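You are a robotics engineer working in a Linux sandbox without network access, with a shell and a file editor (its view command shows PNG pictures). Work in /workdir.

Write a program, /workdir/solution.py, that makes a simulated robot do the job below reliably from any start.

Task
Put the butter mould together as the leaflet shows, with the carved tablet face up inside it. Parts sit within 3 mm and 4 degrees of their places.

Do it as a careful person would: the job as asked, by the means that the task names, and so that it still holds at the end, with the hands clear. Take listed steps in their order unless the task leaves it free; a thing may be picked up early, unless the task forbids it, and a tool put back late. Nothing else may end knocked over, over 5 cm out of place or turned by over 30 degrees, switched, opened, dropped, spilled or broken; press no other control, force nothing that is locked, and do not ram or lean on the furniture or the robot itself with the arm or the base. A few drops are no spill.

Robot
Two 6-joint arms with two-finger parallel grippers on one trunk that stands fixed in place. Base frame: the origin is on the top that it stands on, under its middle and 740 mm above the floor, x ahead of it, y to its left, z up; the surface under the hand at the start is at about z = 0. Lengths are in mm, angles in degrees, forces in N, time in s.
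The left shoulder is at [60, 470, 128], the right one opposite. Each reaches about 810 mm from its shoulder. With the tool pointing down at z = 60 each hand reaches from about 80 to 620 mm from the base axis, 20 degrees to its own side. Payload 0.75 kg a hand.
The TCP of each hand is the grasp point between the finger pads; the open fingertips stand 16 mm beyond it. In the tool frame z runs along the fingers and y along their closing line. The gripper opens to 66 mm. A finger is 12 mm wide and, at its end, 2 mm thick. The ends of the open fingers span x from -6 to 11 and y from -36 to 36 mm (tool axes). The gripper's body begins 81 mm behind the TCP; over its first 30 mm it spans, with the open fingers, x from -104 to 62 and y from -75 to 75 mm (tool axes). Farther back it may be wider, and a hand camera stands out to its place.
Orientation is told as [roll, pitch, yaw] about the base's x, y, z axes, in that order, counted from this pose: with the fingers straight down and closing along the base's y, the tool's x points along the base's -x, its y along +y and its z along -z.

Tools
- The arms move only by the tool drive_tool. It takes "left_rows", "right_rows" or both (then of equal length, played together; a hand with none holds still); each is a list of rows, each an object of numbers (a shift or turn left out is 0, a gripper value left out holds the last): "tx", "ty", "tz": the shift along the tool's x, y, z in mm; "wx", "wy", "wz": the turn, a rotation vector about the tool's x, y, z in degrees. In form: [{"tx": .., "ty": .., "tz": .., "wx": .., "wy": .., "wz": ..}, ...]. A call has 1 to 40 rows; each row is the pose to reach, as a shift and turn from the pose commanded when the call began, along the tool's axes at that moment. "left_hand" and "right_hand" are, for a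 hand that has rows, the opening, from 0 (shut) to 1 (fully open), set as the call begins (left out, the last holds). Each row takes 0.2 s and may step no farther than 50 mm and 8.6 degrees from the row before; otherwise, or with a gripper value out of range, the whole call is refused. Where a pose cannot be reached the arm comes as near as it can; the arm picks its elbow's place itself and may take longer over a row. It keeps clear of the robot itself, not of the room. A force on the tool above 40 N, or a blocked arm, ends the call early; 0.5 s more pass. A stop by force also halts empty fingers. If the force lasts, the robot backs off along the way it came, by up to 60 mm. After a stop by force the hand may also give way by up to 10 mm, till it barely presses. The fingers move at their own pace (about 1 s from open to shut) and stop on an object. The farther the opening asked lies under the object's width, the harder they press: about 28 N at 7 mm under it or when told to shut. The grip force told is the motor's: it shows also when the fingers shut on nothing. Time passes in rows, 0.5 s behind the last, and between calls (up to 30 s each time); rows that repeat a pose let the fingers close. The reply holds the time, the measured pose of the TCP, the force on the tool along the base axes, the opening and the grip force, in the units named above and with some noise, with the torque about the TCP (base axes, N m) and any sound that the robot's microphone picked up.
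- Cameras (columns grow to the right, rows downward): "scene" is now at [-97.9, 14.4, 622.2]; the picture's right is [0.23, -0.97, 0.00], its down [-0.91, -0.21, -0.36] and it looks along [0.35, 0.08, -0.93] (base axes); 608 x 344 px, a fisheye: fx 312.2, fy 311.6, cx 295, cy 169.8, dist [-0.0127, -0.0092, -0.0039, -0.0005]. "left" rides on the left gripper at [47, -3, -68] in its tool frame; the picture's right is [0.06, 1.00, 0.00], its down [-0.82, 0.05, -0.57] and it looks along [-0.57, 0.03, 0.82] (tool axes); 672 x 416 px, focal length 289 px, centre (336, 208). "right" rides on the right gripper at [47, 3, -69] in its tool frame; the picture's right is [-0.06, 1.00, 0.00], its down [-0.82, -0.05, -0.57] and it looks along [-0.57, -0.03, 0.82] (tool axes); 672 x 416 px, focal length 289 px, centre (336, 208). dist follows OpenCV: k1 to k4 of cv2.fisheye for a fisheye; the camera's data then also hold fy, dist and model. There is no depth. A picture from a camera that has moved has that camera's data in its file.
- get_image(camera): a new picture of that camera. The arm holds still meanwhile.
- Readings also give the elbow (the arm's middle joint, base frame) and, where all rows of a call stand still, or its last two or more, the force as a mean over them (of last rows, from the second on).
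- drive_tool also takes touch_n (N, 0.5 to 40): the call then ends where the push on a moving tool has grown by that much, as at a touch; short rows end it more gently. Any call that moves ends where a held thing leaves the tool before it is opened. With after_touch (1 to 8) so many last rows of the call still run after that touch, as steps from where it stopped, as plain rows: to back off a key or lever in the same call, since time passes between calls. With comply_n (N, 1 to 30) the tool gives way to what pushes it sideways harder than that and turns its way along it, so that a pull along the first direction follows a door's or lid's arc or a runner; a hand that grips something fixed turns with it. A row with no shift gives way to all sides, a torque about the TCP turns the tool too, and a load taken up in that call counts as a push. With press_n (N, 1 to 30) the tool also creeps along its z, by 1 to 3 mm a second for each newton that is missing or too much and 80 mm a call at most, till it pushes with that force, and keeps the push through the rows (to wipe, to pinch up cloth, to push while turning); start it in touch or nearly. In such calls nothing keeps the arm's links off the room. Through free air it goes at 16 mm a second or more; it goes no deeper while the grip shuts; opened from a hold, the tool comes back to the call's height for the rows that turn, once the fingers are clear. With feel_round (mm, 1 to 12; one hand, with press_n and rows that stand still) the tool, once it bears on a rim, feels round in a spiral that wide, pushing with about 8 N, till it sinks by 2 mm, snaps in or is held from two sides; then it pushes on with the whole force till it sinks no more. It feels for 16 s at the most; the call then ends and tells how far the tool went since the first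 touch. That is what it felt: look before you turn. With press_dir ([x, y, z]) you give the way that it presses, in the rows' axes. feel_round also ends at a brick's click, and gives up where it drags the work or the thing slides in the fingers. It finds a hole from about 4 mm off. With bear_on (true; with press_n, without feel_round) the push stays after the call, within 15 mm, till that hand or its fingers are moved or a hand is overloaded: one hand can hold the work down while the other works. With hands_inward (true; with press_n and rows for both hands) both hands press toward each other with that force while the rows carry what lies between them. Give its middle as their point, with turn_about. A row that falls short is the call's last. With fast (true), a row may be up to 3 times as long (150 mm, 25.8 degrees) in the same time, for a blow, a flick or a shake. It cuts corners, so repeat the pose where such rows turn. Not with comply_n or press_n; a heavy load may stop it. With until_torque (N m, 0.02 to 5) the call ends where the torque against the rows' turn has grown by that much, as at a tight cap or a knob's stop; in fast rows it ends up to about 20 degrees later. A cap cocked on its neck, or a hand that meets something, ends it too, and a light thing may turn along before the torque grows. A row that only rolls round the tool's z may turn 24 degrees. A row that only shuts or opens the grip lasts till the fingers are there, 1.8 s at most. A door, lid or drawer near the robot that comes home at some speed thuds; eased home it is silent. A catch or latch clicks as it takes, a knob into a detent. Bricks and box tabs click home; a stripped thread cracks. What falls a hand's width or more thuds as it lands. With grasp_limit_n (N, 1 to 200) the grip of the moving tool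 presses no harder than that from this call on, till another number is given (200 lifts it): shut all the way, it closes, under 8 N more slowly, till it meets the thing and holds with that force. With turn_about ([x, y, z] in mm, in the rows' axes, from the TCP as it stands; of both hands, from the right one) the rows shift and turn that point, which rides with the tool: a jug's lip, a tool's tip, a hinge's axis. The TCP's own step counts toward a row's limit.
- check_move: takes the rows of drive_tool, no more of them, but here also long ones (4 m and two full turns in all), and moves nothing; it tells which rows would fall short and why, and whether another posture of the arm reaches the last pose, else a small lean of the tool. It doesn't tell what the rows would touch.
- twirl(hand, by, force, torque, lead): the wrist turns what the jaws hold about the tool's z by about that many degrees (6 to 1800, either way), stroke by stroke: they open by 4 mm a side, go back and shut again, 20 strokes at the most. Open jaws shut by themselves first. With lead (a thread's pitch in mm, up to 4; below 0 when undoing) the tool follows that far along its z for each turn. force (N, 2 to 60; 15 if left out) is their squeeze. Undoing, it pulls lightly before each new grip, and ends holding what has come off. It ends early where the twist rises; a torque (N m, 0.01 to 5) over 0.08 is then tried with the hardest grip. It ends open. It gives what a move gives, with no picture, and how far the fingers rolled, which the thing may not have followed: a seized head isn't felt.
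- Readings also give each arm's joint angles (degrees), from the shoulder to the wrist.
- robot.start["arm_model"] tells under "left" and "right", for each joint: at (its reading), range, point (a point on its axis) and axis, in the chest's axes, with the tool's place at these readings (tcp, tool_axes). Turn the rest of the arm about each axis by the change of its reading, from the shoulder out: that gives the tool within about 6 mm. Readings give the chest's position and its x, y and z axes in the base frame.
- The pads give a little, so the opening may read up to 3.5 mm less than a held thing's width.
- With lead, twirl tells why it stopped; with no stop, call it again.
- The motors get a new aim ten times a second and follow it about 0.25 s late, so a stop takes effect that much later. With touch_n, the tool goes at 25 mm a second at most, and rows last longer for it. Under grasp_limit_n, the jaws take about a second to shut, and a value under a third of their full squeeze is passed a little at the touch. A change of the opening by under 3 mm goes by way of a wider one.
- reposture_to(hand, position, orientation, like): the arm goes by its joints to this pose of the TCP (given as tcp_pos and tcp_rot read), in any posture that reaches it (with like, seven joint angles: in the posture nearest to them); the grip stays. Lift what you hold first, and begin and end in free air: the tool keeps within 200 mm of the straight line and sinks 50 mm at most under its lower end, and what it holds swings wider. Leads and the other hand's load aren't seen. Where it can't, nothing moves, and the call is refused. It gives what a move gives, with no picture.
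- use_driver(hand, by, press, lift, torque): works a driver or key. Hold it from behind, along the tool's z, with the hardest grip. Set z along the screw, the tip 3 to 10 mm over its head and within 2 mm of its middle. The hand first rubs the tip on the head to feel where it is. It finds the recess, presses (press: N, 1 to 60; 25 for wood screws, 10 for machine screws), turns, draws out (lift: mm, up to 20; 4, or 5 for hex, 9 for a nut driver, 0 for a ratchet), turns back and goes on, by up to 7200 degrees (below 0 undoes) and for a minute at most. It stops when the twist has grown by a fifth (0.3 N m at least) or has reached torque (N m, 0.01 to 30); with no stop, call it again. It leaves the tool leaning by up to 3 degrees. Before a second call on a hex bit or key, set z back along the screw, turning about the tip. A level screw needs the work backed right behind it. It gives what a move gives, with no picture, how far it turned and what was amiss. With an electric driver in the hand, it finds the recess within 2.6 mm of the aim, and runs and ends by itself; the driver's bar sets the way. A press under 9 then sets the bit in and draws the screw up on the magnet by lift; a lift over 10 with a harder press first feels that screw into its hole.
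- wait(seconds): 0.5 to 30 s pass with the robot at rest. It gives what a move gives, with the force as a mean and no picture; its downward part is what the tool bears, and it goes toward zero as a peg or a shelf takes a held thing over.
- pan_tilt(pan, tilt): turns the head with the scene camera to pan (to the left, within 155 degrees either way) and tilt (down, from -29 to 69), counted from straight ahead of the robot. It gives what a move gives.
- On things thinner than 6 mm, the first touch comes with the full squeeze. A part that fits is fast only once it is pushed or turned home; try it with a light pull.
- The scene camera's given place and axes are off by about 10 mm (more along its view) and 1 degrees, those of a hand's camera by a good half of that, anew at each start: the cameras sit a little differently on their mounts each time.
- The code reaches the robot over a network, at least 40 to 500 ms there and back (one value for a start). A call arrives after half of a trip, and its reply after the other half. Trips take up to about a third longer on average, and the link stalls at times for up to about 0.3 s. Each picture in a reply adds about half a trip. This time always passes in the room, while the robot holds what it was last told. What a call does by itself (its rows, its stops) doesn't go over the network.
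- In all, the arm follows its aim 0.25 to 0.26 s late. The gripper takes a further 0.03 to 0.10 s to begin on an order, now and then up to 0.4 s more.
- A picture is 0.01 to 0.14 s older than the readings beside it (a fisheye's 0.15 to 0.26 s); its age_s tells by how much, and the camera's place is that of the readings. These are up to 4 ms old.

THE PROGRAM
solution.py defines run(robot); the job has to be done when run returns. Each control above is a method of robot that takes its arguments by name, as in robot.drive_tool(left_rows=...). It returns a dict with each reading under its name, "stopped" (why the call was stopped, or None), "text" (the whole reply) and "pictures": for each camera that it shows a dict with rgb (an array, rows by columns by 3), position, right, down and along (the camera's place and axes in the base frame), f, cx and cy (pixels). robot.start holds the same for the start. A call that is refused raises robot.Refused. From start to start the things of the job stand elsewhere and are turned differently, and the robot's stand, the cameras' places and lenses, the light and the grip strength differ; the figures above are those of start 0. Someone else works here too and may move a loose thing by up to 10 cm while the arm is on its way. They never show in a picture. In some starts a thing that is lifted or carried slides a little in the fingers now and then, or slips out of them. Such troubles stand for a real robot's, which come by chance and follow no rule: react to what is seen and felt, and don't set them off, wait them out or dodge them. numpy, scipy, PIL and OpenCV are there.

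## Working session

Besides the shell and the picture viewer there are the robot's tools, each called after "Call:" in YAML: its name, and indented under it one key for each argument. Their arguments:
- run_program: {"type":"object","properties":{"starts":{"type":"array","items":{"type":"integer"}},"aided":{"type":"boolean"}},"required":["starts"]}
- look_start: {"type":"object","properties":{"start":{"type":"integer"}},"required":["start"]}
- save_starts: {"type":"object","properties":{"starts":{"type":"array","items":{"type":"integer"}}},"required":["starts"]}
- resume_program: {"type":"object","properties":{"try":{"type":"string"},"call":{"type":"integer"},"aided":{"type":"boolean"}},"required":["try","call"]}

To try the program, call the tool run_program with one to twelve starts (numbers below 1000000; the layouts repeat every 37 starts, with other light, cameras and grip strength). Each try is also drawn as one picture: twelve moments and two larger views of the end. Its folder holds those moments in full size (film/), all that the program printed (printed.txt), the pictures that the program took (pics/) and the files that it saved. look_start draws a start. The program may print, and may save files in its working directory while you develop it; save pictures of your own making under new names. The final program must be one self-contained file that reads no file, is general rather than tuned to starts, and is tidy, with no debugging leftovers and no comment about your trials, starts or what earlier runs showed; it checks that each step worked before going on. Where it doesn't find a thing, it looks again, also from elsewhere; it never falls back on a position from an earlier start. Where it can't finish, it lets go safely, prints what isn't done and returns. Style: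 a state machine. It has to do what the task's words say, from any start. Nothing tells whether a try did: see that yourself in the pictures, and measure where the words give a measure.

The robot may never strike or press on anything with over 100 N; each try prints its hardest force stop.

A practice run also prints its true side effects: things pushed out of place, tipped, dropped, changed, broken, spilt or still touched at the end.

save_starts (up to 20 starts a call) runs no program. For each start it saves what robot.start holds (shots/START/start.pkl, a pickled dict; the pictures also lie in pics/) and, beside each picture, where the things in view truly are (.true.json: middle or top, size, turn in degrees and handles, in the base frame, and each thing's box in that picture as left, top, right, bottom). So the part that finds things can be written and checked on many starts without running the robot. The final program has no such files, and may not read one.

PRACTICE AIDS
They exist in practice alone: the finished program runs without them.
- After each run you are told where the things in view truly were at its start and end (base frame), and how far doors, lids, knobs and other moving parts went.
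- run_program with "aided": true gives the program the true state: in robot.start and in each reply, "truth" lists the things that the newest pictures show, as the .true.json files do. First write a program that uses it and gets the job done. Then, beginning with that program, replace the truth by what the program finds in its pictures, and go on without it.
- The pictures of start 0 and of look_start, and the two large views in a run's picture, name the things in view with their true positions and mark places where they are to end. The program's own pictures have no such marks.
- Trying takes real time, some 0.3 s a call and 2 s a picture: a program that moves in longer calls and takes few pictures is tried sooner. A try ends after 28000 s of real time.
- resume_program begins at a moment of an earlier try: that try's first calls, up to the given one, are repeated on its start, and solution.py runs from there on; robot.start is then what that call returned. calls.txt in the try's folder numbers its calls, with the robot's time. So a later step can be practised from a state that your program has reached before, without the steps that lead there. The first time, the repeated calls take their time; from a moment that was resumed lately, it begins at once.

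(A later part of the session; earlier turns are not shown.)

```bash
cd /workdir; python3 -c "
import json,pickle
import numpy as np
from collections import defaultdict
D=defaultdict(list)
for s in range(37):
    t=json.load(open(f'shots/{s}/pics/000_scene.true.json'))['things']
    st=pickle.load(open(f'shots/{s}/start.pkl','rb'))
    o=[]
    for x in t:
        D[x['name']].append(x['centre']+x['size']+[x['yaw'],x['tilt']])
        if x['name'] in ('grooved side','end board'): continue
        o.append('%s(%d,%d,%d)'%(x['name'].split()[-1][:4] if 'holder' not in x['name'] else x['name'][0]+'h',x['centre'][0],x['centre'][1],x['yaw']))
    print(s,len(t),' '.join(o))
np.set_printoptions(linewidth=200,suppress=True)
for k,v in D.items():
    v=np.array(v);print(k,len(v),v.min(0),v.max(0))
for s in range(37):
    st=pickle.load(open(f'shots/{s}/start.pkl','rb'))
    p=st['pictures']
    print(s,st['left_tcp_pos'],st['right_tcp_pos'],st['head pan, tilt'],p['scene']['position'],p['scene']['f'],p['scene']['cx'],p['scene']['cy'],p['left']['f'],p['right']['f'],st['chest position'])
"
```

```text
0 12 base(297,110,-104) tabl(380,-363,150) clam(141,74,169) clam(201,-287,-108) ramm(206,-155,164) leaf(576,-22,-91) eh(423,394,-127) sh(142,252,-90)
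1 12 base(214,55,-51) tabl(307,-358,-112) clam(177,-126,-88) clam(269,-173,-104) ramm(187,-300,-81) eh(319,370,-79) sh(183,309,-95) leaf(523,-6,-98)
2 12 base(294,122,110) tabl(208,-69,-32) clam(106,-180,161) clam(231,-239,14) ramm(401,-56,-3) eh(435,309,-95) sh(261,392,-77) leaf(616,196,-82)
3 12 base(136,-249,88) tabl(139,35,135) clam(296,-275,86) clam(216,-476,16) ramm(309,-138,-11) eh(368,198,-55) sh(200,238,-74) leaf(598,-103,-91)
4 12 base(352,36,-177) tabl(151,27,129) clam(476,-226,-5) clam(305,-121,-123) ramm(201,-245,133) sh(262,280,-80) eh(409,337,-115) leaf(619,145,-81)
5 12 base(214,4,-146) tabl(331,-366,57) clam(219,-348,-60) clam(285,-478,-109) ramm(403,-213,-71) leaf(558,140,-99) eh(333,253,-74) sh(178,259,-79)
6 12 base(221,-11,-115) tabl(189,-218,2) clam(297,-351,63) clam(345,-480,-10) ramm(410,-31,145) eh(418,300,-99) sh(216,304,-101) leaf(618,101,-89)
7 12 base(226,-44,-145) tabl(225,-429,-91) clam(376,-499,-28) clam(319,-241,99) ramm(457,-302,-99) leaf(591,10,-96) eh(404,248,-89) sh(179,228,-87)
8 12 base(160,-140,-113) tabl(162,82,-105) clam(412,-57,151) clam(258,-539,-14) ramm(383,-426,75) eh(457,198,-93) leaf(632,-11,-86) sh(294,309,-88)
9 12 base(316,-3,99) tabl(133,-275,-121) clam(97,-3,34) clam(328,-519,-162) ramm(407,-283,-85) leaf(596,-28,-90) eh(433,242,-91) sh(233,309,-119)
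10 12 base(337,46,178) tabl(158,-320,144) clam(186,-148,-55) clam(395,-241,85) ramm(356,-135,142) eh(461,337,-94) sh(193,325,-104) leaf(615,85,-92)
11 12 base(309,-63,-131) tabl(218,-399,-141) clam(371,-296,-25) clam(388,-465,121) ramm(-2,-137,122) eh(299,272,-119) sh(85,201,-52) leaf(576,-126,-87)
12 12 base(135,-69,-94) tabl(268,-170,-99) clam(275,-401,-108) clam(-11,-218,150) ramm(263,-315,-17) leaf(457,-107,-89) eh(297,219,-86) sh(63,243,-118)
13 12 base(328,-98,119) tabl(321,-496,-21) clam(92,-131,41) clam(413,-308,11) ramm(298,-351,-50) eh(479,195,-105) sh(200,249,-76) leaf(589,-135,-88)
14 12 base(375,175,-117) tabl(163,136,-33) clam(239,-150,-36) clam(213,-33,-141) ramm(355,-54,75) sh(286,462,-86) eh(427,431,-96) leaf(613,225,-88)
15 12 base(295,-20,20) tabl(297,-358,-13) clam(252,-166,-104) clam(272,-488,-58) ramm(430,-294,6) eh(370,217,-96) leaf(571,68,-91) sh(221,240,-119)
16 12 base(313,-25,179) tabl(167,-250,0) clam(268,-265,-160) clam(254,-413,-132) ramm(120,-32,-124) eh(340,178,-83) sh(180,256,-64) leaf(573,46,-101)
17 12 base(211,-60,-67) tabl(280,-412,96) clam(127,-242,-113) clam(363,-271,-102) ramm(398,-62,63) eh(373,168,-100) sh(185,236,-53) leaf(573,-70,-91)
18 12 base(249,-48,166) tabl(437,-63,-126) clam(79,-193,-148) clam(476,-263,-57) ramm(312,-302,112) eh(398,245,-96) sh(257,260,-105) leaf(639,19,-85)
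19 12 base(393,-46,-69) tabl(182,-237,-22) clam(359,-226,116) clam(277,-523,-139) ramm(436,-395,-95) eh(419,241,-124) sh(220,252,-73) leaf(632,-72,-86)
20 12 base(283,177,104) tabl(127,37,114) clam(287,-250,121) clam(219,-366,128) ramm(313,-124,16) eh(346,461,-94) leaf(532,195,-88) sh(244,421,-88)
21 12 base(338,-22,95) tabl(225,-302,70) clam(256,-420,-62) clam(357,-246,-139) ramm(186,-56,-104) eh(316,305,-89) sh(154,251,-96) leaf(568,5,-95)
22 12 base(194,-17,96) tabl(37,-205,-146) clam(174,-258,-46) clam(354,-418,65) ramm(340,-219,176) eh(363,294,-71) leaf(601,39,-92) sh(147,283,-62)
23 12 base(347,-96,-3) tabl(366,-444,-118) clam(86,-203,-173) clam(121,-333,31) ramm(316,-242,167) eh(412,171,-100) sh(267,190,-99) leaf(614,-4,-77)
24 12 base(315,29,-61) tabl(148,-219,-52) clam(230,-426,48) clam(441,-352,-158) ramm(367,-160,175) sh(210,300,-57) leaf(564,127,-94) eh(368,366,-85)
25 12 base(243,-59,72) tabl(179,-312,168) clam(251,-383,-105) clam(327,-457,66) ramm(407,-300,83) eh(447,116,-95) sh(176,212,-81) leaf(629,-147,-81)
26 12 base(156,-1,78) tabl(291,-188,23) clam(421,-264,25) clam(291,-368,-30) ramm(377,-12,145) eh(292,338,-92) sh(193,289,-91) leaf(620,6,-97)
27 12 base(158,-9,102) tabl(93,-227,101) clam(462,-217,-59) clam(249,-187,-65) ramm(355,-64,71) eh(293,257,-108) leaf(529,89,-89) sh(119,280,-86)
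28 12 base(367,16,147) tabl(221,-207,90) clam(148,-38,-42) clam(236,-304,67) ramm(380,-231,83) sh(206,312,-125) leaf(624,-50,-85) eh(452,347,-57)
29 12 base(184,22,-57) tabl(205,-247,-163) clam(330,-378,38) clam(114,-155,-69) ramm(354,-203,-50) eh(329,315,-78) sh(210,282,-87) leaf(564,55,-82)
30 12 base(166,46,-74) tabl(348,123,171) clam(328,-460,31) clam(354,23,-56) ramm(291,-281,-14) eh(450,307,-104) sh(290,356,-89) leaf(626,1,-94)
31 12 base(205,-63,-102) tabl(146,-270,129) clam(425,-146,72) clam(460,-433,-79) ramm(329,-373,71) eh(321,269,-105) leaf(621,54,-90) sh(164,224,-97)
32 12 base(365,12,-52) tabl(158,-53,-59) clam(434,-278,38) clam(312,-339,-5) ramm(212,-229,160) eh(393,282,-57) sh(181,272,-82) leaf(630,36,-89)
33 12 base(287,109,26) tabl(221,-119,-149) clam(375,-252,84) clam(223,-269,40) ramm(340,-369,15) sh(243,346,-89) eh(376,392,-85) leaf(585,64,-88)
34 12 base(295,79,142) tabl(167,-115,-127) clam(441,-210,-136) clam(299,-415,109) ramm(379,-106,-4) sh(244,340,-65) eh(420,381,-85) leaf(595,89,-83)
35 12 base(319,54,69) tabl(223,-174,127) clam(265,-329,-95) clam(402,-337,-41) ramm(456,-141,-159) leaf(533,145,-90) eh(390,320,-90) sh(283,346,-94)
36 12 base(184,-162,-67) tabl(186,-650,-154) clam(469,-521,19) clam(183,-382,-169) ramm(324,-389,102) leaf(611,-137,-79) eh(368,103,-54) sh(181,141,-117)
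butter mould base 37 [ 135. -249.   14.  216.  124.   27. -177.    0.] [393. 177.  14. 216. 124.  27. 179.   0.]
carved tablet 37 [  37. -650.    9.   96.   50.   18. -163.    0.] [437. 136.   9.  96.  50.  18. 171.   0.]
grooved side 74 [  39.  129.   38.  184.   14.   64. -125.    0.] [322. 464.  38. 184.  14.  64. -52.   0.]
end board 74 [ 276.   64.   34.   61.   10.   56. -127.    0.] [492. 509.  34.  61.  10.  56. -54.   0.]
wooden clamp 74 [ -11. -539.   23.   14.  105.   46. -173.    0.] [476.  74.  23.  14. 105.  46. 169.   0.]
butter rammer 37 [  -2. -426.   32.  112.   68.   64. -159.    0.] [457. -12.  32. 112.  68.  64. 176.   0.]
leaflet 37 [ 457. -147.  133.  420.  193.  265. -101.    0.] [639. 225. 133. 420. 193. 265. -77.   0.]
end holder 37 [ 292.  103.    8.  190.   46.   16. -127.    0.] [479. 461.   8. 190.  46.  16. -54.   0.]
side holder 37 [  63.  141.    8.  210.  100.   16. -125.    0.] [294. 462.   8. 210. 100.  16. -52.   0.]
0 [334.6, 483.1, 328.6] [290.0, 5.6, 217.6] [13.1, 68.8] [-97.9  14.4 622.2] 312.2 295.0 169.8 288.9 288.9 [0.1, 0.1, 128.1]
1 [402.6, 305.0, 221.1] [396.0, -470.9, 216.5] [-1.3, 68.8] [-98.6  -1.5 628.1] 312.2 295.0 169.8 288.9 288.9 [-0.0, 0.1, 127.9]
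2 [325.0, 264.0, 291.8] [289.8, -8.0, 218.6] [16.9, 68.8] [-101.3   17.9  628.1] 312.2 295.0 169.8 288.9 288.9 [-0.1, -0.2, 127.9]
3 [289.5, 19.9, 218.7] [311.3, -280.1, 319.3] [-23.0, 51.2] [-81.5 -33.4 650.7] 312.2 295.0 169.8 288.9 288.9 [0.1, -0.0, 128.1]
4 [300.9, 187.3, 263.4] [345.2, -78.8, 219.3] [-9.5, 57.0] [-82.9 -12.9 642.4] 312.2 295.0 169.8 288.9 288.9 [0.0, 0.0, 127.9]
5 [343.2, 88.2, 218.9] [366.4, -201.2, 220.0] [-20.5, 68.8] [-102.5  -21.5  628.1] 312.2 295.0 169.8 288.9 288.9 [0.0, 0.2, 128.2]
6 [322.5, 147.2, 266.0] [332.3, -122.3, 240.5] [11.0, 68.8] [-99.7  11.7 628.1] 312.2 295.0 169.8 288.9 288.9 [0.0, 0.1, 128.1]
7 [347.7, 68.3, 219.2] [341.4, -241.2, 254.2] [-16.8, 50.0] [-77.  -25.1 652.6] 312.2 295.0 169.8 288.9 288.9 [0.0, 0.1, 127.9]
8 [349.3, 61.8, 218.3] [288.9, -205.5, 289.4] [-19.3, 68.8] [-102.1  -20.4  628.1] 312.2 295.0 169.8 288.9 288.9 [0.1, 0.2, 128.0]
9 [313.7, 164.1, 290.5] [340.4, -95.6, 219.5] [-12.6, 68.8] [-100.1  -13.5  628.1] 312.2 295.0 169.8 288.9 288.9 [-0.1, 0.1, 128.0]
10 [344.8, 236.6, 262.5] [352.2, -38.5, 217.9] [17.7, 58.3] [-87.2  23.2 640.6] 312.2 295.0 169.8 288.9 288.9 [-0.2, -0.1, 127.9]
11 [336.3, 111.9, 218.9] [291.9, -201.5, 302.8] [-6.6, 68.8] [-99.   -7.1 628.1] 312.2 295.0 169.8 288.9 288.9 [-0.2, -0.1, 128.1]
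12 [289.8, 17.3, 218.0] [423.2, -391.2, 255.0] [-21.1, 68.8] [-102.7  -22.   628.1] 312.2 295.0 169.8 288.9 288.9 [0.2, -0.1, 128.0]
13 [339.0, 103.6, 219.5] [314.6, -162.6, 263.4] [-0.1, 68.8] [-98.6  -0.1 628.1] 312.2 295.0 169.8 288.9 288.9 [0.1, -0.1, 128.0]
14 [290.8, 300.7, 336.4] [290.0, -9.2, 218.1] [11.4, 63.9] [-92.6  13.7 633.7] 312.2 295.0 169.8 288.9 288.9 [0.2, 0.1, 128.1]
15 [337.7, 107.5, 220.0] [319.2, -152.6, 220.4] [6.9, 60.9] [-87.5   8.7 637.3] 312.2 295.0 169.8 288.9 288.9 [-0.0, 0.1, 128.0]
16 [363.2, 207.7, 220.6] [316.6, -160.1, 248.6] [-18.1, 68.8] [-101.6  -19.1  628.1] 312.2 295.0 169.8 288.9 288.9 [-0.1, -0.1, 127.9]
17 [338.2, 106.6, 219.7] [357.2, -218.6, 221.0] [4.0, 64.1] [-91.8   4.8 633.4] 312.2 295.0 169.8 288.9 288.9 [0.1, 0.0, 128.1]
18 [344.5, 83.3, 219.0] [304.9, -181.2, 286.1] [7.0, 68.8] [-99.1   7.4 628.1] 312.2 295.0 169.8 288.9 288.9 [-0.1, 0.1, 127.9]
19 [331.8, 125.4, 219.7] [366.8, -201.5, 220.1] [5.4, 46.8] [-70.3   8.4 657.5] 312.2 295.0 169.8 288.9 288.9 [0.2, 0.1, 127.9]
20 [378.7, 351.0, 272.9] [396.2, -470.2, 204.9] [-0.7, 68.8] [-98.6  -0.8 628.1] 312.2 295.0 169.8 288.9 288.9 [-0.1, -0.1, 127.9]
21 [321.8, 148.3, 220.6] [332.1, -123.3, 219.1] [-0.6, 67.1] [-96.1  -0.7 629.9] 312.2 295.0 169.8 288.9 288.9 [-0.0, 0.0, 128.2]
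22 [329.7, 130.5, 219.6] [396.2, -469.6, 216.2] [10.9, 61.7] [-89.5  13.6 636.3] 312.2 295.0 169.8 288.9 288.9 [0.0, 0.0, 128.0]
23 [338.7, 105.1, 254.7] [294.6, -197.0, 297.2] [-9.6, 68.8] [-99.5 -10.3 628.1] 312.2 295.0 169.8 288.9 288.9 [0.1, -0.2, 128.0]
24 [308.3, 174.6, 241.1] [336.3, -110.9, 240.0] [4.5, 60.6] [-86.8   5.8 637.8] 312.2 295.0 169.8 288.9 288.9 [-0.2, -0.1, 128.1]
25 [290.0, 13.3, 218.6] [307.5, -283.4, 281.4] [-20.3, 44.7] [-73.4 -32.1 660.9] 312.2 295.0 169.8 288.9 288.9 [-0.0, -0.0, 127.7]
26 [397.5, 305.9, 220.8] [343.4, -86.9, 248.4] [-6.5, 57.8] [-83.3  -8.8 641.4] 312.2 295.0 169.8 288.9 288.9 [-0.0, 0.1, 128.0]
27 [368.1, 199.6, 220.0] [395.6, -470.2, 215.3] [4.7, 49.9] [-73.5   7.1 652.7] 312.2 295.0 169.8 288.9 288.9 [-0.1, 0.0, 128.0]
28 [331.9, 255.9, 275.0] [349.7, -59.1, 218.6] [-1.0, 52.7] [-76.5  -1.4 648.5] 312.2 295.0 169.8 288.9 288.9 [-0.0, -0.1, 128.0]
29 [316.4, 159.7, 280.6] [315.4, -160.3, 220.5] [11.1, 46.6] [-71.3  17.4 657.8] 312.2 295.0 169.8 288.9 288.9 [-0.2, -0.1, 127.8]
30 [329.2, 133.0, 267.1] [308.4, -174.6, 291.5] [-3.4, 49.5] [-72.8  -5.3 653.4] 312.2 295.0 169.8 288.9 288.9 [-0.1, 0.0, 128.0]
31 [347.0, 72.3, 218.6] [361.9, -209.7, 220.3] [-9.8, 58.6] [-85.1 -13.  640.3] 312.2 295.0 169.8 288.9 288.9 [0.0, -0.0, 128.0]
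32 [322.8, 146.9, 271.2] [330.1, -128.9, 219.4] [-6.8, 67.1] [-96.5  -7.6 629.9] 312.2 295.0 169.8 288.9 288.9 [-0.0, 0.0, 128.1]
33 [335.2, 251.1, 270.9] [342.0, -91.5, 219.1] [11.4, 49.9] [-74.9  17.1 652.6] 312.2 295.0 169.8 288.9 288.9 [0.2, -0.1, 127.9]
34 [350.3, 229.4, 220.5] [342.8, -89.9, 219.1] [8.2, 44.5] [-68.4  13.1 661.2] 312.2 295.0 169.8 288.9 288.9 [-0.0, -0.0, 128.1]
35 [354.9, 222.3, 220.4] [340.4, -97.6, 218.8] [13.4, 68.8] [-100.3   14.2  628.1] 312.2 295.0 169.8 288.9 288.9 [0.2, -0.0, 127.9]
36 [395.4, 469.7, 204.7] [329.5, -346.5, 307.7] [-13.0, 67.1] [-97.7 -14.3 629.9] 312.2 295.0 169.8 288.9 288.9 [-0.0, 0.1, 127.9]
```

```bash
mkdir -p /workdir/dev && cd /workdir && cat > dev/lib0.py <<'EOF'
import numpy as np, pickle, json
from scipy.spatial.transform import Rotation as Rot
R0=np.diag([-1.,1.,-1.])
def rpy2R(rpy): return Rot.from_euler('xyz',rpy,degrees=True).as_matrix()@R0
def R2rpy(R): return Rot.from_matrix(R@R0.T).as_euler('xyz',degrees=True)
class Arm:
    def __init__(s,robot,side):
        s.robot=robot;s.side=side;s.last=robot.start
        s.p=np.array(robot.start[side+'_tcp_pos'],float);s.R=rpy2R(robot.start[side+'_tcp_rot'])
    def meas(s,r=None):
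        r=r or s.last
        return np.array(r[s.side+'_tcp_pos'],float),rpy2R(r[s.side+'_tcp_rot'])
    def rows(s,p,R,step=30,astep=7,hold=0):
        d=s.R.T@(np.array(p,float)-s.p); w=Rot.from_matrix(s.R.T@R).as_rotvec(degrees=True)
        n=int(max(1,np.ceil(np.linalg.norm(d)/step),np.ceil(np.linalg.norm(w)/astep)))
        rows=[dict(zip(('tx','ty','tz','wx','wy','wz'),map(float,np.r_[d,w]*(i+1)/n))) for i in range(n)]
        return rows+[rows[-1]]*hold
    def go(s,p,R,step=30,astep=7,hold=0,hand=None,**kw):
        rows=s.rows(p,R,step,astep,hold)
        a={s.side+'_rows':rows}
        if hand is not None:a[s.side+'_hand']=hand
        r=s.robot.drive_tool(**a,**kw)
        s.last=r;s.p=np.array(p,float);s.R=R
        return r
EOF
cat dev/lib0.py > solution.py; cat >> solution.py <<'EOF'
def run(robot):
    L=Arm(robot,'left');Rr=Arm(robot,'right')
    r=L.go([300,450,300],rpy2R([0,0,0]))
    print(r['text']);print(r.keys(), r['pictures'].keys())
    r=robot.pan_tilt(pan=0,tilt=35); print(r['text']); print(r['pictures'].keys())
    r=robot.get_image(camera='scene'); print(r['text'])
    # leaflet: centre (523,-6), facing -x
    for y in (-170,-60,50,150):
      for (x,z) in ((400,290),(340,190)):
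        r=Rr.go([x+(y+6)*0.14,y,z],rpy2R([0,-15,-8]),hold=2)
        print([x,y,z],r['right_tcp_pos'],r['right_tcp_rot'],r['stopped'],r['pictures'].keys())
        r=robot.get_image(camera='right')
    print(r['text'])
EOF
```

```text
(no output)
```

Call:
run_program:
  starts: [1]
  aided: true

```text
start 1: the program ran to its end; ended at 25 s after 19 calls; force stops 0; side effects: none; picture: runs/004_start1/film.png
truly, at the start (base frame, mm): butter mould base middle [214.0, 55.0, 14.0], turned -51.0 degrees; carved tablet middle [307.0, -358.0, 9.0], turned -112.0 degrees; grooved side middle [155.0, 311.0, 38.0], turned -95.0 degrees; end board middle [310.0, 417.0, 34.0], turned -79.0 degrees; wooden clamp middle [177.0, -126.0, 23.0], turned -88.0 degrees; grooved side middle [211.0, 306.0, 38.0], turned -95.0 degrees; end board middle [329.0, 323.0, 34.0], turned -79.0 degrees; wooden clamp middle [269.0, -173.0, 23.0], turned -104.0 degrees; butter rammer middle [187.0, -300.0, 32.0], turned -81.0 degrees; end holder middle [319.0, 370.0, 8.0], turned -79.0 degrees; side holder middle [183.0, 309.0, 8.0], turned -95.0 degrees; leaflet middle [523.0, -6.0, 133.0], turned -98.0 degrees
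truly, at the end (base frame, mm): butter mould base middle [214.0, 55.0, 14.0], turned -51.0 degrees; carved tablet middle [307.0, -358.0, 9.0], turned -112.0 degrees; grooved side middle [155.0, 311.0, 38.0], turned -95.0 degrees; end board middle [310.0, 417.0, 34.0], turned -79.0 degrees; wooden clamp middle [177.0, -126.0, 23.0], turned -88.0 degrees; grooved side middle [211.0, 306.0, 38.0], turned -95.0 degrees; end board middle [329.0, 323.0, 34.0], turned -79.0 degrees; wooden clamp middle [269.0, -173.0, 23.0], turned -104.0 degrees; butter rammer middle [187.0, -300.0, 32.0], turned -81.0 degrees; leaflet middle [523.0, -6.0, 133.0], turned -98.0 degrees; side holder middle [183.0, 309.0, 8.0], turned -95.0 degrees; end holder middle [319.0, 370.0, 8.0], turned -79.0 degrees
_tcp_rot: [-0.3, 0.3, 0.1]
left_ft_force: [2.6, -0.5, 1.6]
left_moment: [0.01, -0.1, 0.05]
left_gripper_width: 66.0
left_grasp_force: 0.0
left_joint angles: [4.6, -20.1, 0.0, 97.1, 0.3, 103.3, 4.7]
left_elbow: [11.0, 472.8, 431.8]
right_tcp_pos: [395.9, -470.9, 216.3]
right_tcp_rot: [-0.1, 0.5, 0.1]
right_ft_force: [2.2, 0.4, 1.5]
right_moment: [0.02, 0.06, 0.02]
right_gripper_width: 66.2
right_grasp_force: 0.0
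right_joint angles: [-0.1, -4.0, 0.0, 97.0, -0.1, 87.6, -0.2]
right_elbow: [98.8, -472.1, 431.8]
left joints allow a turn about the tool's z of: [180.0, -170.0]
chest position: [-0.0, 0.1, 127.9]
chest axes: [[1.0, 0.0, 0.0], [0.0, 1.0, 0.0], [0.0, 0.0, 1.0]]
head pan, tilt: [-1.3, 68.8]
dict_keys(['stopped', 'text', 'clock', 'left_tcp_pos', 'left_tcp_rot', 'left_ft_force', 'left_moment', 'left_gripper_width', 'left_grasp_force', 'left_joint angles', 'left_elbow', 'right_tcp_pos', 'right_tcp_rot', 'right_ft_force', 'right_moment', 'right_gripper_width', 'right_grasp_force', 'right_joint angles', 'right_elbow', "left joints allow a turn about the tool's z of", 'chest position', 'chest axes', 'head pan, tilt', 'truth', 'pictures']) dict_keys([])
clock: 3.8
left_tcp_pos: [302.4, 450.8, 297.9]
left_tcp_rot: [-0.3, 0.5, 0.2]
left_ft_force: [2.8, -0.4, 1.1]
left_moment: [0.0, -0.12, 0.03]
left_gripper_width: 66.0
left_grasp_force: 0.0
left_joint angles: [4.3, -20.2, 0.0, 97.2, 0.3, 103.5, 4.5]
left_elbow: [11.0, 472.8, 431.8]
right_tcp_pos: [395.8, -470.9, 216.2]
right_tcp_rot: [-0.1, 0.6, 0.1]
right_ft_force: [-0.1, -0.5, 0.5]
right_moment: [0.02, 0.05, 0.03]
right_gripper_width: 66.2
right_grasp_force: 0.1
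right_joint angles: [-0.1, -4.0, 0.0, 97.0, -0.1, 87.6, -0.2]
right_elbow: [98.8, -472.1, 431.8]
chest position: [-0.0, 0.1, 127.9]
chest axes: [[1.0, 0.0, 0.0], [0.0, 1.0, 0.0], [0.0, 0.0, 1.0]]
head pan, tilt: [0.0, 35.0]
dict_keys([])
taken
[400, -170, 290] [374.9, -170.9, 288.9] [-0.4, -15.1, -7.5] None dict_keys([])
[340, -170, 190] [318.4, -169.0, 180.3] [-1.8, -14.6, -7.7] None dict_keys([])
[400, -60, 290] [385.7, -65.7, 276.3] [-1.5, -14.7, -7.8] None dict_keys([])
[340, -60, 190] [326.4, -69.4, 161.3] [-3.6, -14.2, -7.1] None dict_keys([])
[400, 50, 290] [362.8, -12.0, 233.5] [0.3, -15.6, -8.2] None dict_keys([])
[340, 50, 190] [304.5, -14.7, 111.6] [-2.8, -14.8, -7.4] None dict_keys([])
[400, 150, 290] [334.9, 32.2, 176.5] [0.0, -15.5, -8.0] None dict_keys([])
[340, 150, 190] [277.4, 26.2, 52.1] [-3.0, -15.0, -7.3] None dict_keys([])
taken
```

```bash
cd /workdir; ls -R runs/004_start1; cat runs/004_start1/calls.txt | cut -c1-250; cat runs/004_start1/printed.txt | head -20
```

```text
runs/004_start1:
calls.txt
film
film.png
pics
printed.txt
solution.py

runs/004_start1/film:
00_0s.png
01_0s.png
02_4s.png
03_4s.png
04_10s.png
05_10s.png
06_16s.png
07_16s.png
08_22s.png
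09_22s.png
10_25s.png
11_25s.png

runs/004_start1/pics:
000_left.json
000_left.png
000_right.json
000_right.png
000_scene.json
000_scene.png
003_scene.json
003_scene.png
005_right.json
005_right.png
008_right.json
008_right.png
010_right.json
010_right.png
012_right.json
012_right.png
015_right.json
015_right.png
017_right.json
017_right.png
020_right.json
020_right.png
022_right.json
022_right.png
1 2.1 s drive_tool
2 3.8 s pan_tilt
3 4.1 s get_image
4 7.7 s drive_tool
5 8.0 s get_image
6 10.1 s drive_tool
7 10.4 s get_image
8 12.7 s drive_tool
9 13.0 s get_image
10 15.2 s drive_tool
11 15.5 s get_image
12 17.3 s drive_tool
13 17.6 s get_image
14 19.9 s drive_tool
15 20.2 s get_image
16 21.9 s drive_tool
17 22.2 s get_image
18 24.4 s drive_tool
19 24.7 s get_image
clock: 2.1
left_tcp_pos: [303.3, 449.5, 297.9]
left_tcp_rot: [-0.3, 0.3, 0.1]
left_ft_force: [2.6, -0.5, 1.6]
left_moment: [0.01, -0.1, 0.05]
left_gripper_width: 66.0
left_grasp_force: 0.0
left_joint angles: [4.6, -20.1, 0.0, 97.1, 0.3, 103.3, 4.7]
left_elbow: [11.0, 472.8, 431.8]
right_tcp_pos: [395.9, -470.9, 216.3]
right_tcp_rot: [-0.1, 0.5, 0.1]
right_ft_force: [2.2, 0.4, 1.5]
right_moment: [0.02, 0.06, 0.02]
right_gripper_width: 66.2
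right_grasp_force: 0.0
right_joint angles: [-0.1, -4.0, 0.0, 97.0, -0.1, 87.6, -0.2]
right_elbow: [98.8, -472.1, 431.8]
left joints allow a turn about the tool's z of: [180.0, -170.0]
chest position: [-0.0, 0.1, 127.9]
chest axes: [[1.0, 0.0, 0.0], [0.0, 1.0, 0.0], [0.0, 0.0, 1.0]]
```

View /workdir/runs/004_start1/film.png

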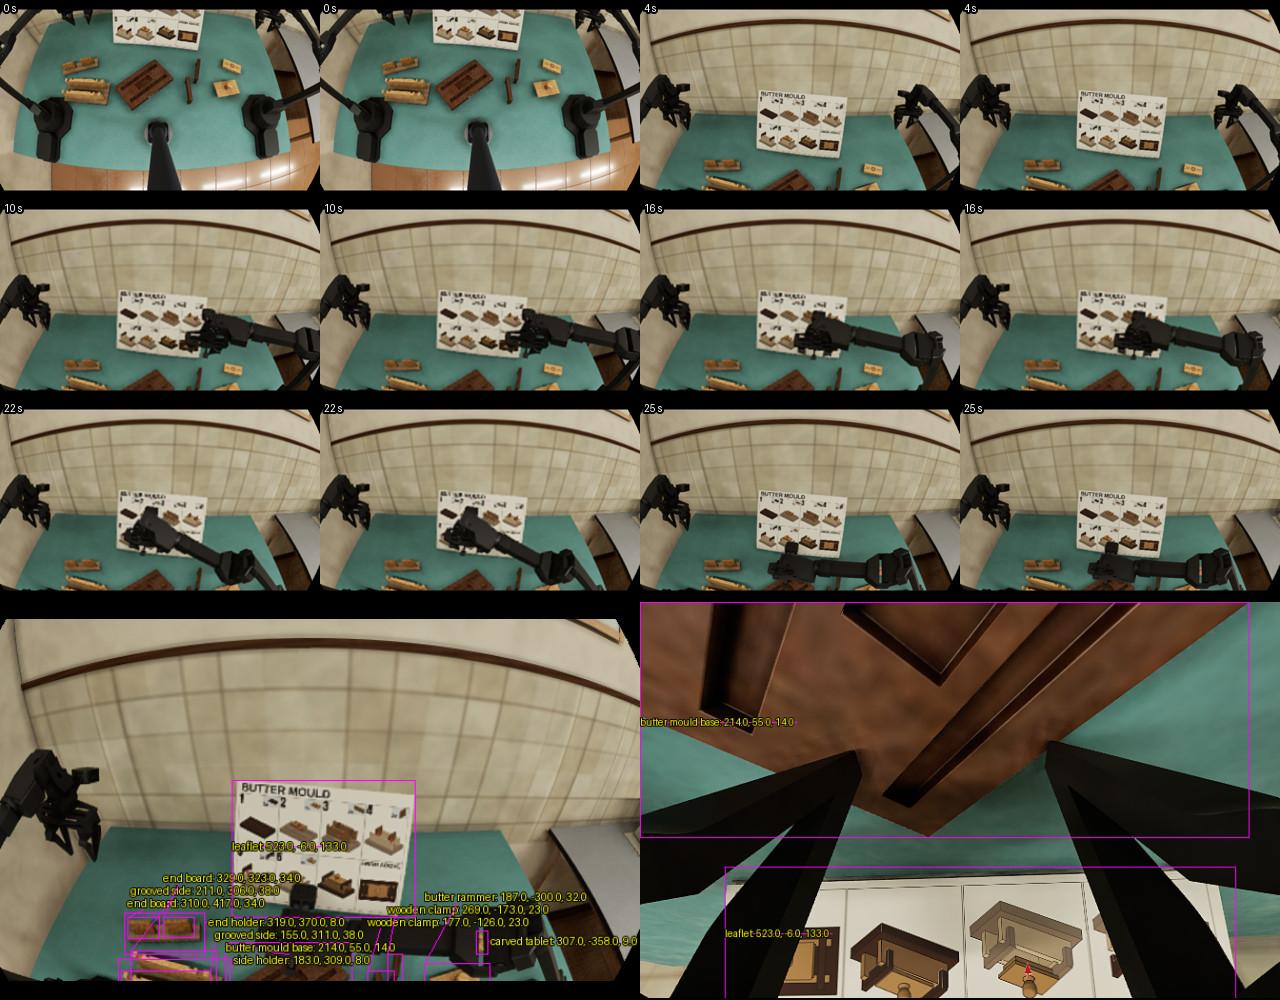

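```bash
cd /workdir; python3 -c "
from PIL import Image
W=Image.new('RGB',(672*2,416*3))
for i,n in enumerate(['005','008','010','012','015','020']):
    W.paste(Image.open(f'runs/004_start1/pics/{n}_right.png').rotate(180),((i%2)*672,(i//2)*416))
W.save('pics/a.png')
"
```

```text
(no output)
```

View /workdir/pics/a.png

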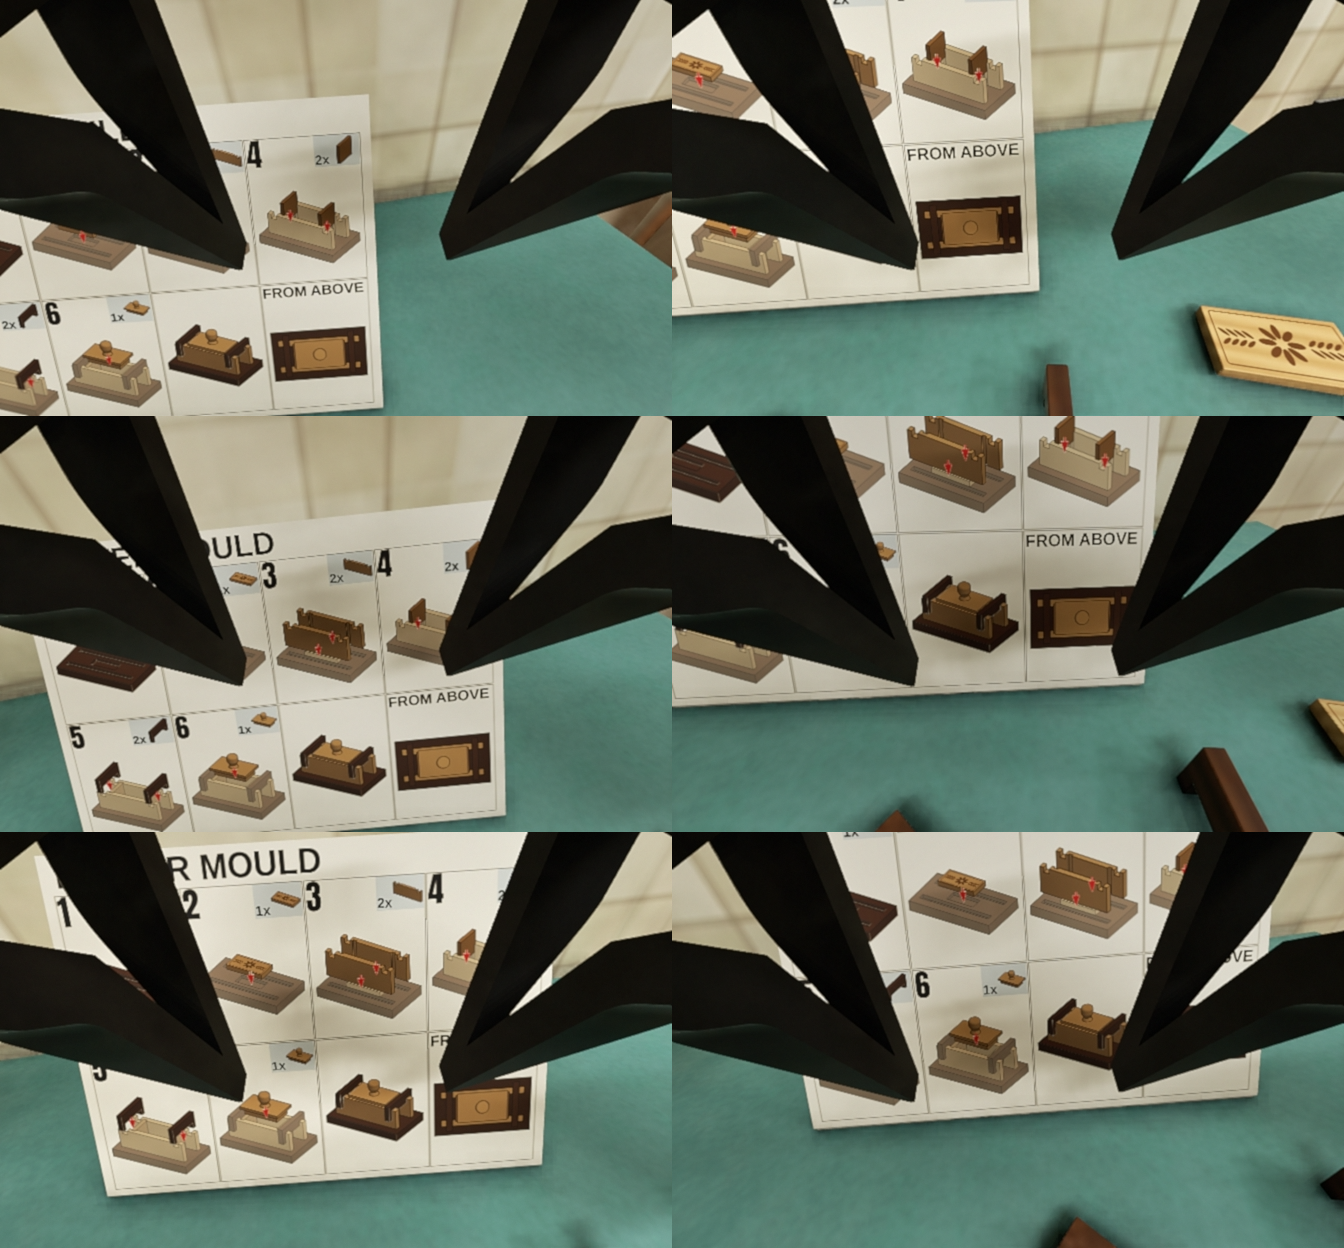

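```bash
cd /workdir; cat > dev/kin.py <<'EOF'
import numpy as np, pickle
from scipy.spatial.transform import Rotation as Rot
np.set_printoptions(linewidth=200,suppress=True,precision=2)
for s in (0,1,5):
  st=pickle.load(open(f'shots/{s}/start.pkl','rb'))
  for side in ('left','right'):
    m=st['arm_model'][side]
    P=np.array(m['point']);A=np.array(m['axis']);q=np.array(m['at']);t=np.array(m['tcp']);T=np.array(m['tool_axes']).T
    for i in range(7):
        if i==2: continue
        R=Rot.from_rotvec(-A[i]/np.linalg.norm(A[i])*q[i],degrees=True).as_matrix()
        c=P[i].copy()
        P[i+1:]=(P[i+1:]-c)@R.T+c;A[i+1:]=A[i+1:]@R.T;t=R@(t-c)+c;T=R@T
    print(s,side);print(np.c_[P,A]);print(t);print(T)
EOF
python3 dev/kin.py | head -60
```

```text
0 left
[[ 60.   470.   -48.     0.     0.    -1.  ]
 [ 60.   470.    -0.     0.     1.     0.  ]
 [ 60.   470.    -0.     0.     0.     0.  ]
 [119.61 469.97 300.04   0.     1.    -0.  ]
 [119.64 470.03 500.04  -0.    -0.    -1.  ]
 [119.66 470.02 600.03   0.     1.    -0.  ]
 [119.66 469.97 704.74  -0.    -0.    -1.  ]]
[119.64 470.01 799.74]
[[ 1.  0. -0.]
 [-0.  1.  0.]
 [ 0. -0.  1.]]
0 right
[[  60.   -470.    -48.      0.      0.      1.  ]
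 [  60.   -470.     -0.      0.      1.      0.  ]
 [  60.   -470.     -0.      0.      0.      0.  ]
 [ 119.56 -469.96  300.      0.      1.     -0.  ]
 [ 119.61 -470.01  500.04    0.      0.      1.  ]
 [ 119.62 -469.99  600.04    0.      1.     -0.  ]
 [ 119.66 -470.    704.75    0.      0.      1.  ]]
[ 119.64 -470.05  799.76]
[[ 1. -0. -0.]
 [ 0.  1.  0.]
 [ 0. -0.  1.]]
1 left
[[ 60.   470.   -48.     0.     0.    -1.  ]
 [ 60.   470.    -0.     0.     1.     0.  ]
 [ 60.   470.    -0.     0.     0.     0.  ]
 [119.55 470.03 300.04   0.     1.     0.  ]
 [119.57 470.   500.01   0.    -0.    -1.  ]
 [119.53 470.02 599.98   0.     1.     0.  ]
 [119.44 469.96 704.78  -0.     0.    -1.  ]]
[119.37 469.99 799.79]
[[ 1.  0. -0.]
 [-0.  1. -0.]
 [ 0.  0.  1.]]
1 right
[[  60.   -470.    -48.      0.      0.      1.  ]
 [  60.   -470.      0.      0.      1.      0.  ]
 [  60.   -470.      0.      0.      0.      0.  ]
 [ 119.58 -470.05  300.06    0.      1.     -0.  ]
 [ 119.63 -469.95  500.02    0.     -0.      1.  ]
 [ 119.65 -470.    600.05   -0.      1.     -0.  ]
 [ 119.71 -470.01  704.76    0.     -0.      1.  ]]
[ 119.57 -470.04  799.76]
[[ 1. -0. -0.]
 [ 0.  1. -0.]
 [ 0.  0.  1.]]
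5 left
[[ 60.   470.   -48.     0.     0.    -1.  ]
 [ 60.   470.     0.    -0.     1.     0.  ]
 [ 60.   470.     0.     0.     0.     0.  ]
 [119.54 469.95 300.05  -0.     1.     0.  ]
 [119.52 469.98 500.02  -0.    -0.    -1.  ]
 [119.57 470.03 600.03  -0.     1.     0.  ]
 [119.59 470.02 704.74  -0.     0.    -1.  ]]
[119.5  470.02 799.75]
[[ 1.  0. -0.]
 [-0.  1. -0.]
 [ 0. -0.  1.]]
```

```bash
cd /workdir; cat > dev/lib0.py <<'EOF'
import numpy as np, pickle, json, time
from scipy.spatial.transform import Rotation as Rot
np.set_printoptions(linewidth=200,suppress=True,precision=2)
R0=np.diag([-1.,1.,-1.])
def rpy2R(rpy): return Rot.from_euler('xyz',rpy,degrees=True).as_matrix()@R0
def R2rpy(R): return Rot.from_matrix(R@R0.T).as_euler('xyz',degrees=True)
def rv(v): return Rot.from_rotvec(v,degrees=True).as_matrix()
def logR(R): return Rot.from_matrix(R).as_rotvec(degrees=True)
def Rz(a): return rv([0,0,a])
def Ry(a): return rv([0,a,0])
def Rx(a): return rv([a,0,0])
SH={'left':np.array([60,470,128.]),'right':np.array([60,-470,128.])}
L1=np.hypot(59.55,300);A1=np.degrees(np.arctan2(59.55,300));L2=300.;L3=199.75
def ik(side,p,R):
    w=np.array(p,float)-R[:,2]*L3-SH[side]
    q1=np.degrees(np.arctan2(w[1],w[0]));r=np.hypot(w[0],w[1]);d=np.hypot(r,w[2])
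    if d>L1+L2-1: return None,d
    b=np.degrees(np.arccos((d*d-L1*L1-L2*L2)/(2*L1*L2)))
    a=np.degrees(np.arctan2(r,w[2]))-np.degrees(np.arctan2(L2*np.sin(np.radians(b)),L1+L2*np.cos(np.radians(b))))
    q2=a-A1;q3=b+A1
    M=(Rz(q1)@Ry(q2+q3)).T@R
    e=Rot.from_matrix(M).as_euler('ZYZ',degrees=True)
    s=-1 if side=='left' else 1
    return np.array([s*q1,q2,0,q3,s*e[0],e[1],s*e[2]]),d
def fk(side,q):
    s=-1 if side=='left' else 1
    A=Rz(s*q[0])@Ry(q[1]);p=SH[side]+A@[59.55,0,300];A=A@Ry(q[3]);p=p+A@[0,0,300]
    A=A@Rz(s*q[4])@Ry(q[5])@Rz(s*q[6]);return p+A@[0,0,L3],A
CAM={'left':(np.array([47,-3,-68.]),np.array([-.57,.03,.82])),'right':(np.array([47,3,-69.]),np.array([-.57,-.03,.82]))}
LOG=[]
class Arm:
    def __init__(s,robot,side):
        s.robot=robot;s.side=side;s.last=robot.start
        s.p,s.R=s.meas()
    def meas(s,r=None):
        r=r or s.last
        return np.array(r[s.side+'_tcp_pos'],float),rpy2R(r[s.side+'_tcp_rot'])
    def rows(s,p,R,step=30,astep=7,hold=0):
        d=s.R.T@(np.array(p,float)-s.p); w=logR(s.R.T@R)
        n=int(max(1,np.ceil(np.linalg.norm(d)/step),np.ceil(np.linalg.norm(w)/astep)))
        rows=[dict(zip(('tx','ty','tz','wx','wy','wz'),map(float,np.r_[d,w]*(i+1)/n))) for i in range(n)]
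        return rows+[rows[-1]]*hold
    def go(s,p,R,step=30,astep=7,hold=0,hand=None,**kw):
        rows=s.rows(p,R,step,astep,hold)
        a={s.side+'_rows':rows}
        if hand is not None:a[s.side+'_hand']=hand
        r=s.robot.drive_tool(**a,**kw)
        s.last=r;s.p=np.array(p,float);s.R=R
        pm,Rm=s.meas()
        if r['stopped'] or np.linalg.norm(pm-s.p)>20:
            print('RESYNC',r['stopped'],pm,s.p);s.p,s.R=pm,Rm
        return r
    def pic(s,tag=''):
        r=s.robot.get_image(camera=s.side)
        LOG.append(dict(tag=tag,side=s.side,pic=r['pictures'][s.side],read={k:v for k,v in s.last.items() if k not in('pictures','text')},truth=r.get('truth'),cmd=(s.p.copy(),s.R.copy())))
        return r['pictures'][s.side]
def dump():
    pickle.dump(LOG,open('log.pkl','wb'))
EOF
cat > dev/t.py <<'EOF'
exec(open('dev/lib0.py').read())
for s in range(5):
  st=pickle.load(open(f'shots/{s}/start.pkl','rb'))
  for side in ('left','right'):
    p=st[side+'_tcp_pos'];R=rpy2R(st[side+'_tcp_rot']);q=np.array(st[side+'_joint angles'])
    print(ik(side,p,R)[0]-q, fk(side,q)[0]-p)
    c=st['pictures'][side]
    print('   ',R.T@(c['position']-p),(R.T@np.c_[c['right'],c['down'],c['along']]).T.ravel().round(4).tolist())
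EOF
python3 dev/t.py
```

```text
[-0.01 -0.03  0.    0.05 -0.02 -0.02  0.08] [ 0.15 -0.14  0.1 ]
    [ 46.91  -1.72 -69.09] [0.0601, 0.9982, 0.0002, -0.818, 0.0494, -0.5731, -0.572, 0.0343, 0.8195]
[-0.03  0.24  0.   -0.4  -0.04  0.17 -0.01] [-0.48 -0.1   0.31]
    [ 46.67   1.94 -68.5 ] [-0.0591, 0.9983, -0.0003, -0.8179, -0.0486, -0.5732, -0.5723, -0.0336, 0.8194]
[ 0.02 -0.01  0.    0.06 -0.11 -0.11  0.02] [-0.23 -0.16  0.28]
    [ 47.88  -1.94 -69.17] [0.06, 0.9982, 0.002, -0.8163, 0.0501, -0.5755, -0.5746, 0.0328, 0.8178]
[ 0.01 -0.07  0.    0.07 -0.   -0.11  0.01] [ 0.   -0.03  0.01]
    [ 46.09   3.26 -68.51] [-0.0609, 0.9982, 0.0009, -0.8164, -0.0493, -0.5753, -0.5741, -0.0358, 0.8179]
[ 0.   -0.09  0.    0.08 -0.07 -0.04  0.09] [ 0.11 -0.38 -0.07]
    [ 45.88  -3.22 -69.01] [0.0589, 0.9982, 0.0004, -0.8167, 0.0484, -0.575, -0.574, 0.0336, 0.8182]
[ 0.07 -0.13  0.    0.17 -0.05 -0.08  0.05] [ 0.54 -0.01 -0.32]
    [ 47.75   2.75 -68.19] [-0.0609, 0.9982, -0.0, -0.8169, -0.0499, -0.5745, -0.5734, -0.0349, 0.8185]
[-0.03 -0.04  0.    0.04  0.04 -0.09  0.08] [-0.21  0.09 -0.15]
    [ 47.18  -3.75 -69.22] [0.0592, 0.9983, -0.0002, -0.8171, 0.0484, -0.5745, -0.5734, 0.0342, 0.8186]
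[ 0.03 -0.05  0.   -0.03 -0.08  0.05  0.1 ] [ 0.14  0.26 -0.45]
    [ 47.58   3.42 -68.2 ] [-0.0591, 0.9982, 0.0004, -0.8172, -0.0481, -0.5744, -0.5733, -0.0342, 0.8186]
[-0.02 -0.    0.   -0.05 -0.02 -0.    0.07] [-0.28 -0.03 -0.29]
    [ 46.08  -2.08 -68.7 ] [0.0609, 0.9981, -0.0013, -0.8167, 0.0492, -0.5749, -0.5737, 0.0361, 0.8183]
[-0.05  0.09  0.   -0.21 -0.07  0.06 -0.03] [-0.79 -0.01 -0.32]
    [ 47.31   2.07 -68.13] [-0.0594, 0.9981, -0.0013, -0.8166, -0.0495, -0.575, -0.5739, -0.0331, 0.8181]
```

```bash
cd /workdir; cat dev/lib0.py > solution.py; cat >> solution.py <<'EOF'
def view(target,yaw,pitch,dist,ang=17):
    R=Rz(yaw)@Ry(-pitch)@R0
    d=R@np.array([-np.sin(np.radians(ang)),0,np.cos(np.radians(ang))])
    c=np.array(target,float)-d*dist
    return c-R@np.array([47,0,-69.]),R
def ok(side,p,R):
    q,d=ik(side,p,R)
    return q is not None and d<595 and abs(q[6])<165 and -100<q[5]<122 and q[1]<66 and q[3]<170 and abs(q[4])<100
def visit(A,p,R,tag):
    if not ok(A.side,p,R): print('skip',tag);return
    up=max(150,p[2])
    if np.linalg.norm(A.p[:2]-p[:2])>5 or True:
        if A.p[2]<140: A.go([A.p[0],A.p[1],150],A.R)
        # split large yaw through zero
        y0=R2rpy(A.R)[2];y1=R2rpy(R)[2]
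        if abs(y1-y0)>150: A.go((A.p+[p[0],p[1],up])/2,rpy2R([0,0,(y0+y1)/2]))
        A.go([p[0],p[1],up],R,astep=8.4,step=40)
    A.go(p,R,hold=3)
    A.pic(tag);print(len(LOG)-1,tag,A.meas()[0],R2rpy(A.meas()[1]))
def run(robot):
    L=Arm(robot,'left');Rr=Arm(robot,'right')
    T={}
    for t in robot.start['truth']: T.setdefault(t['name'],[]).append(t)
    def c(n,i=0): return np.array(T[n][i]['centre'])
    def y(n,i=0): return T[n][i]['yaw']
    def wrap(a): return (a+180)%360-180
    def tour(A,n,i,dist,pitches=(0,25),offs=(0,90,180,270),dz=0):
        for yaw in sorted(wrap(y(n,i)+o) for o in offs):
            for pi in pitches:
                p,R=view(c(n,i)+[0,0,dz],yaw,pi,dist+pi*1.2)
                visit(A,p,R,f'{n} {yaw} {pi}')
    L.go([330,400,220],R0)
    tour(L,'butter mould base',0,215,(0,))
    tour(L,'butter mould base',0,160,(0,))
    tour(L,'side holder',0,200,(0,25),dz=40)
    tour(L,'end holder',0,170,(0,25),dz=30)
    L.go(L.p+[0,0,60],L.R);L.go([330,450,220],R0)
    tour(Rr,'wooden clamp',0,160,(0,25))
    tour(Rr,'butter rammer',0,175,(0,25),offs=(0,90))
    tour(Rr,'carved tablet',0,160,(0,20),offs=(0,90))
    dump()
EOF
```

```text
(no output)
```

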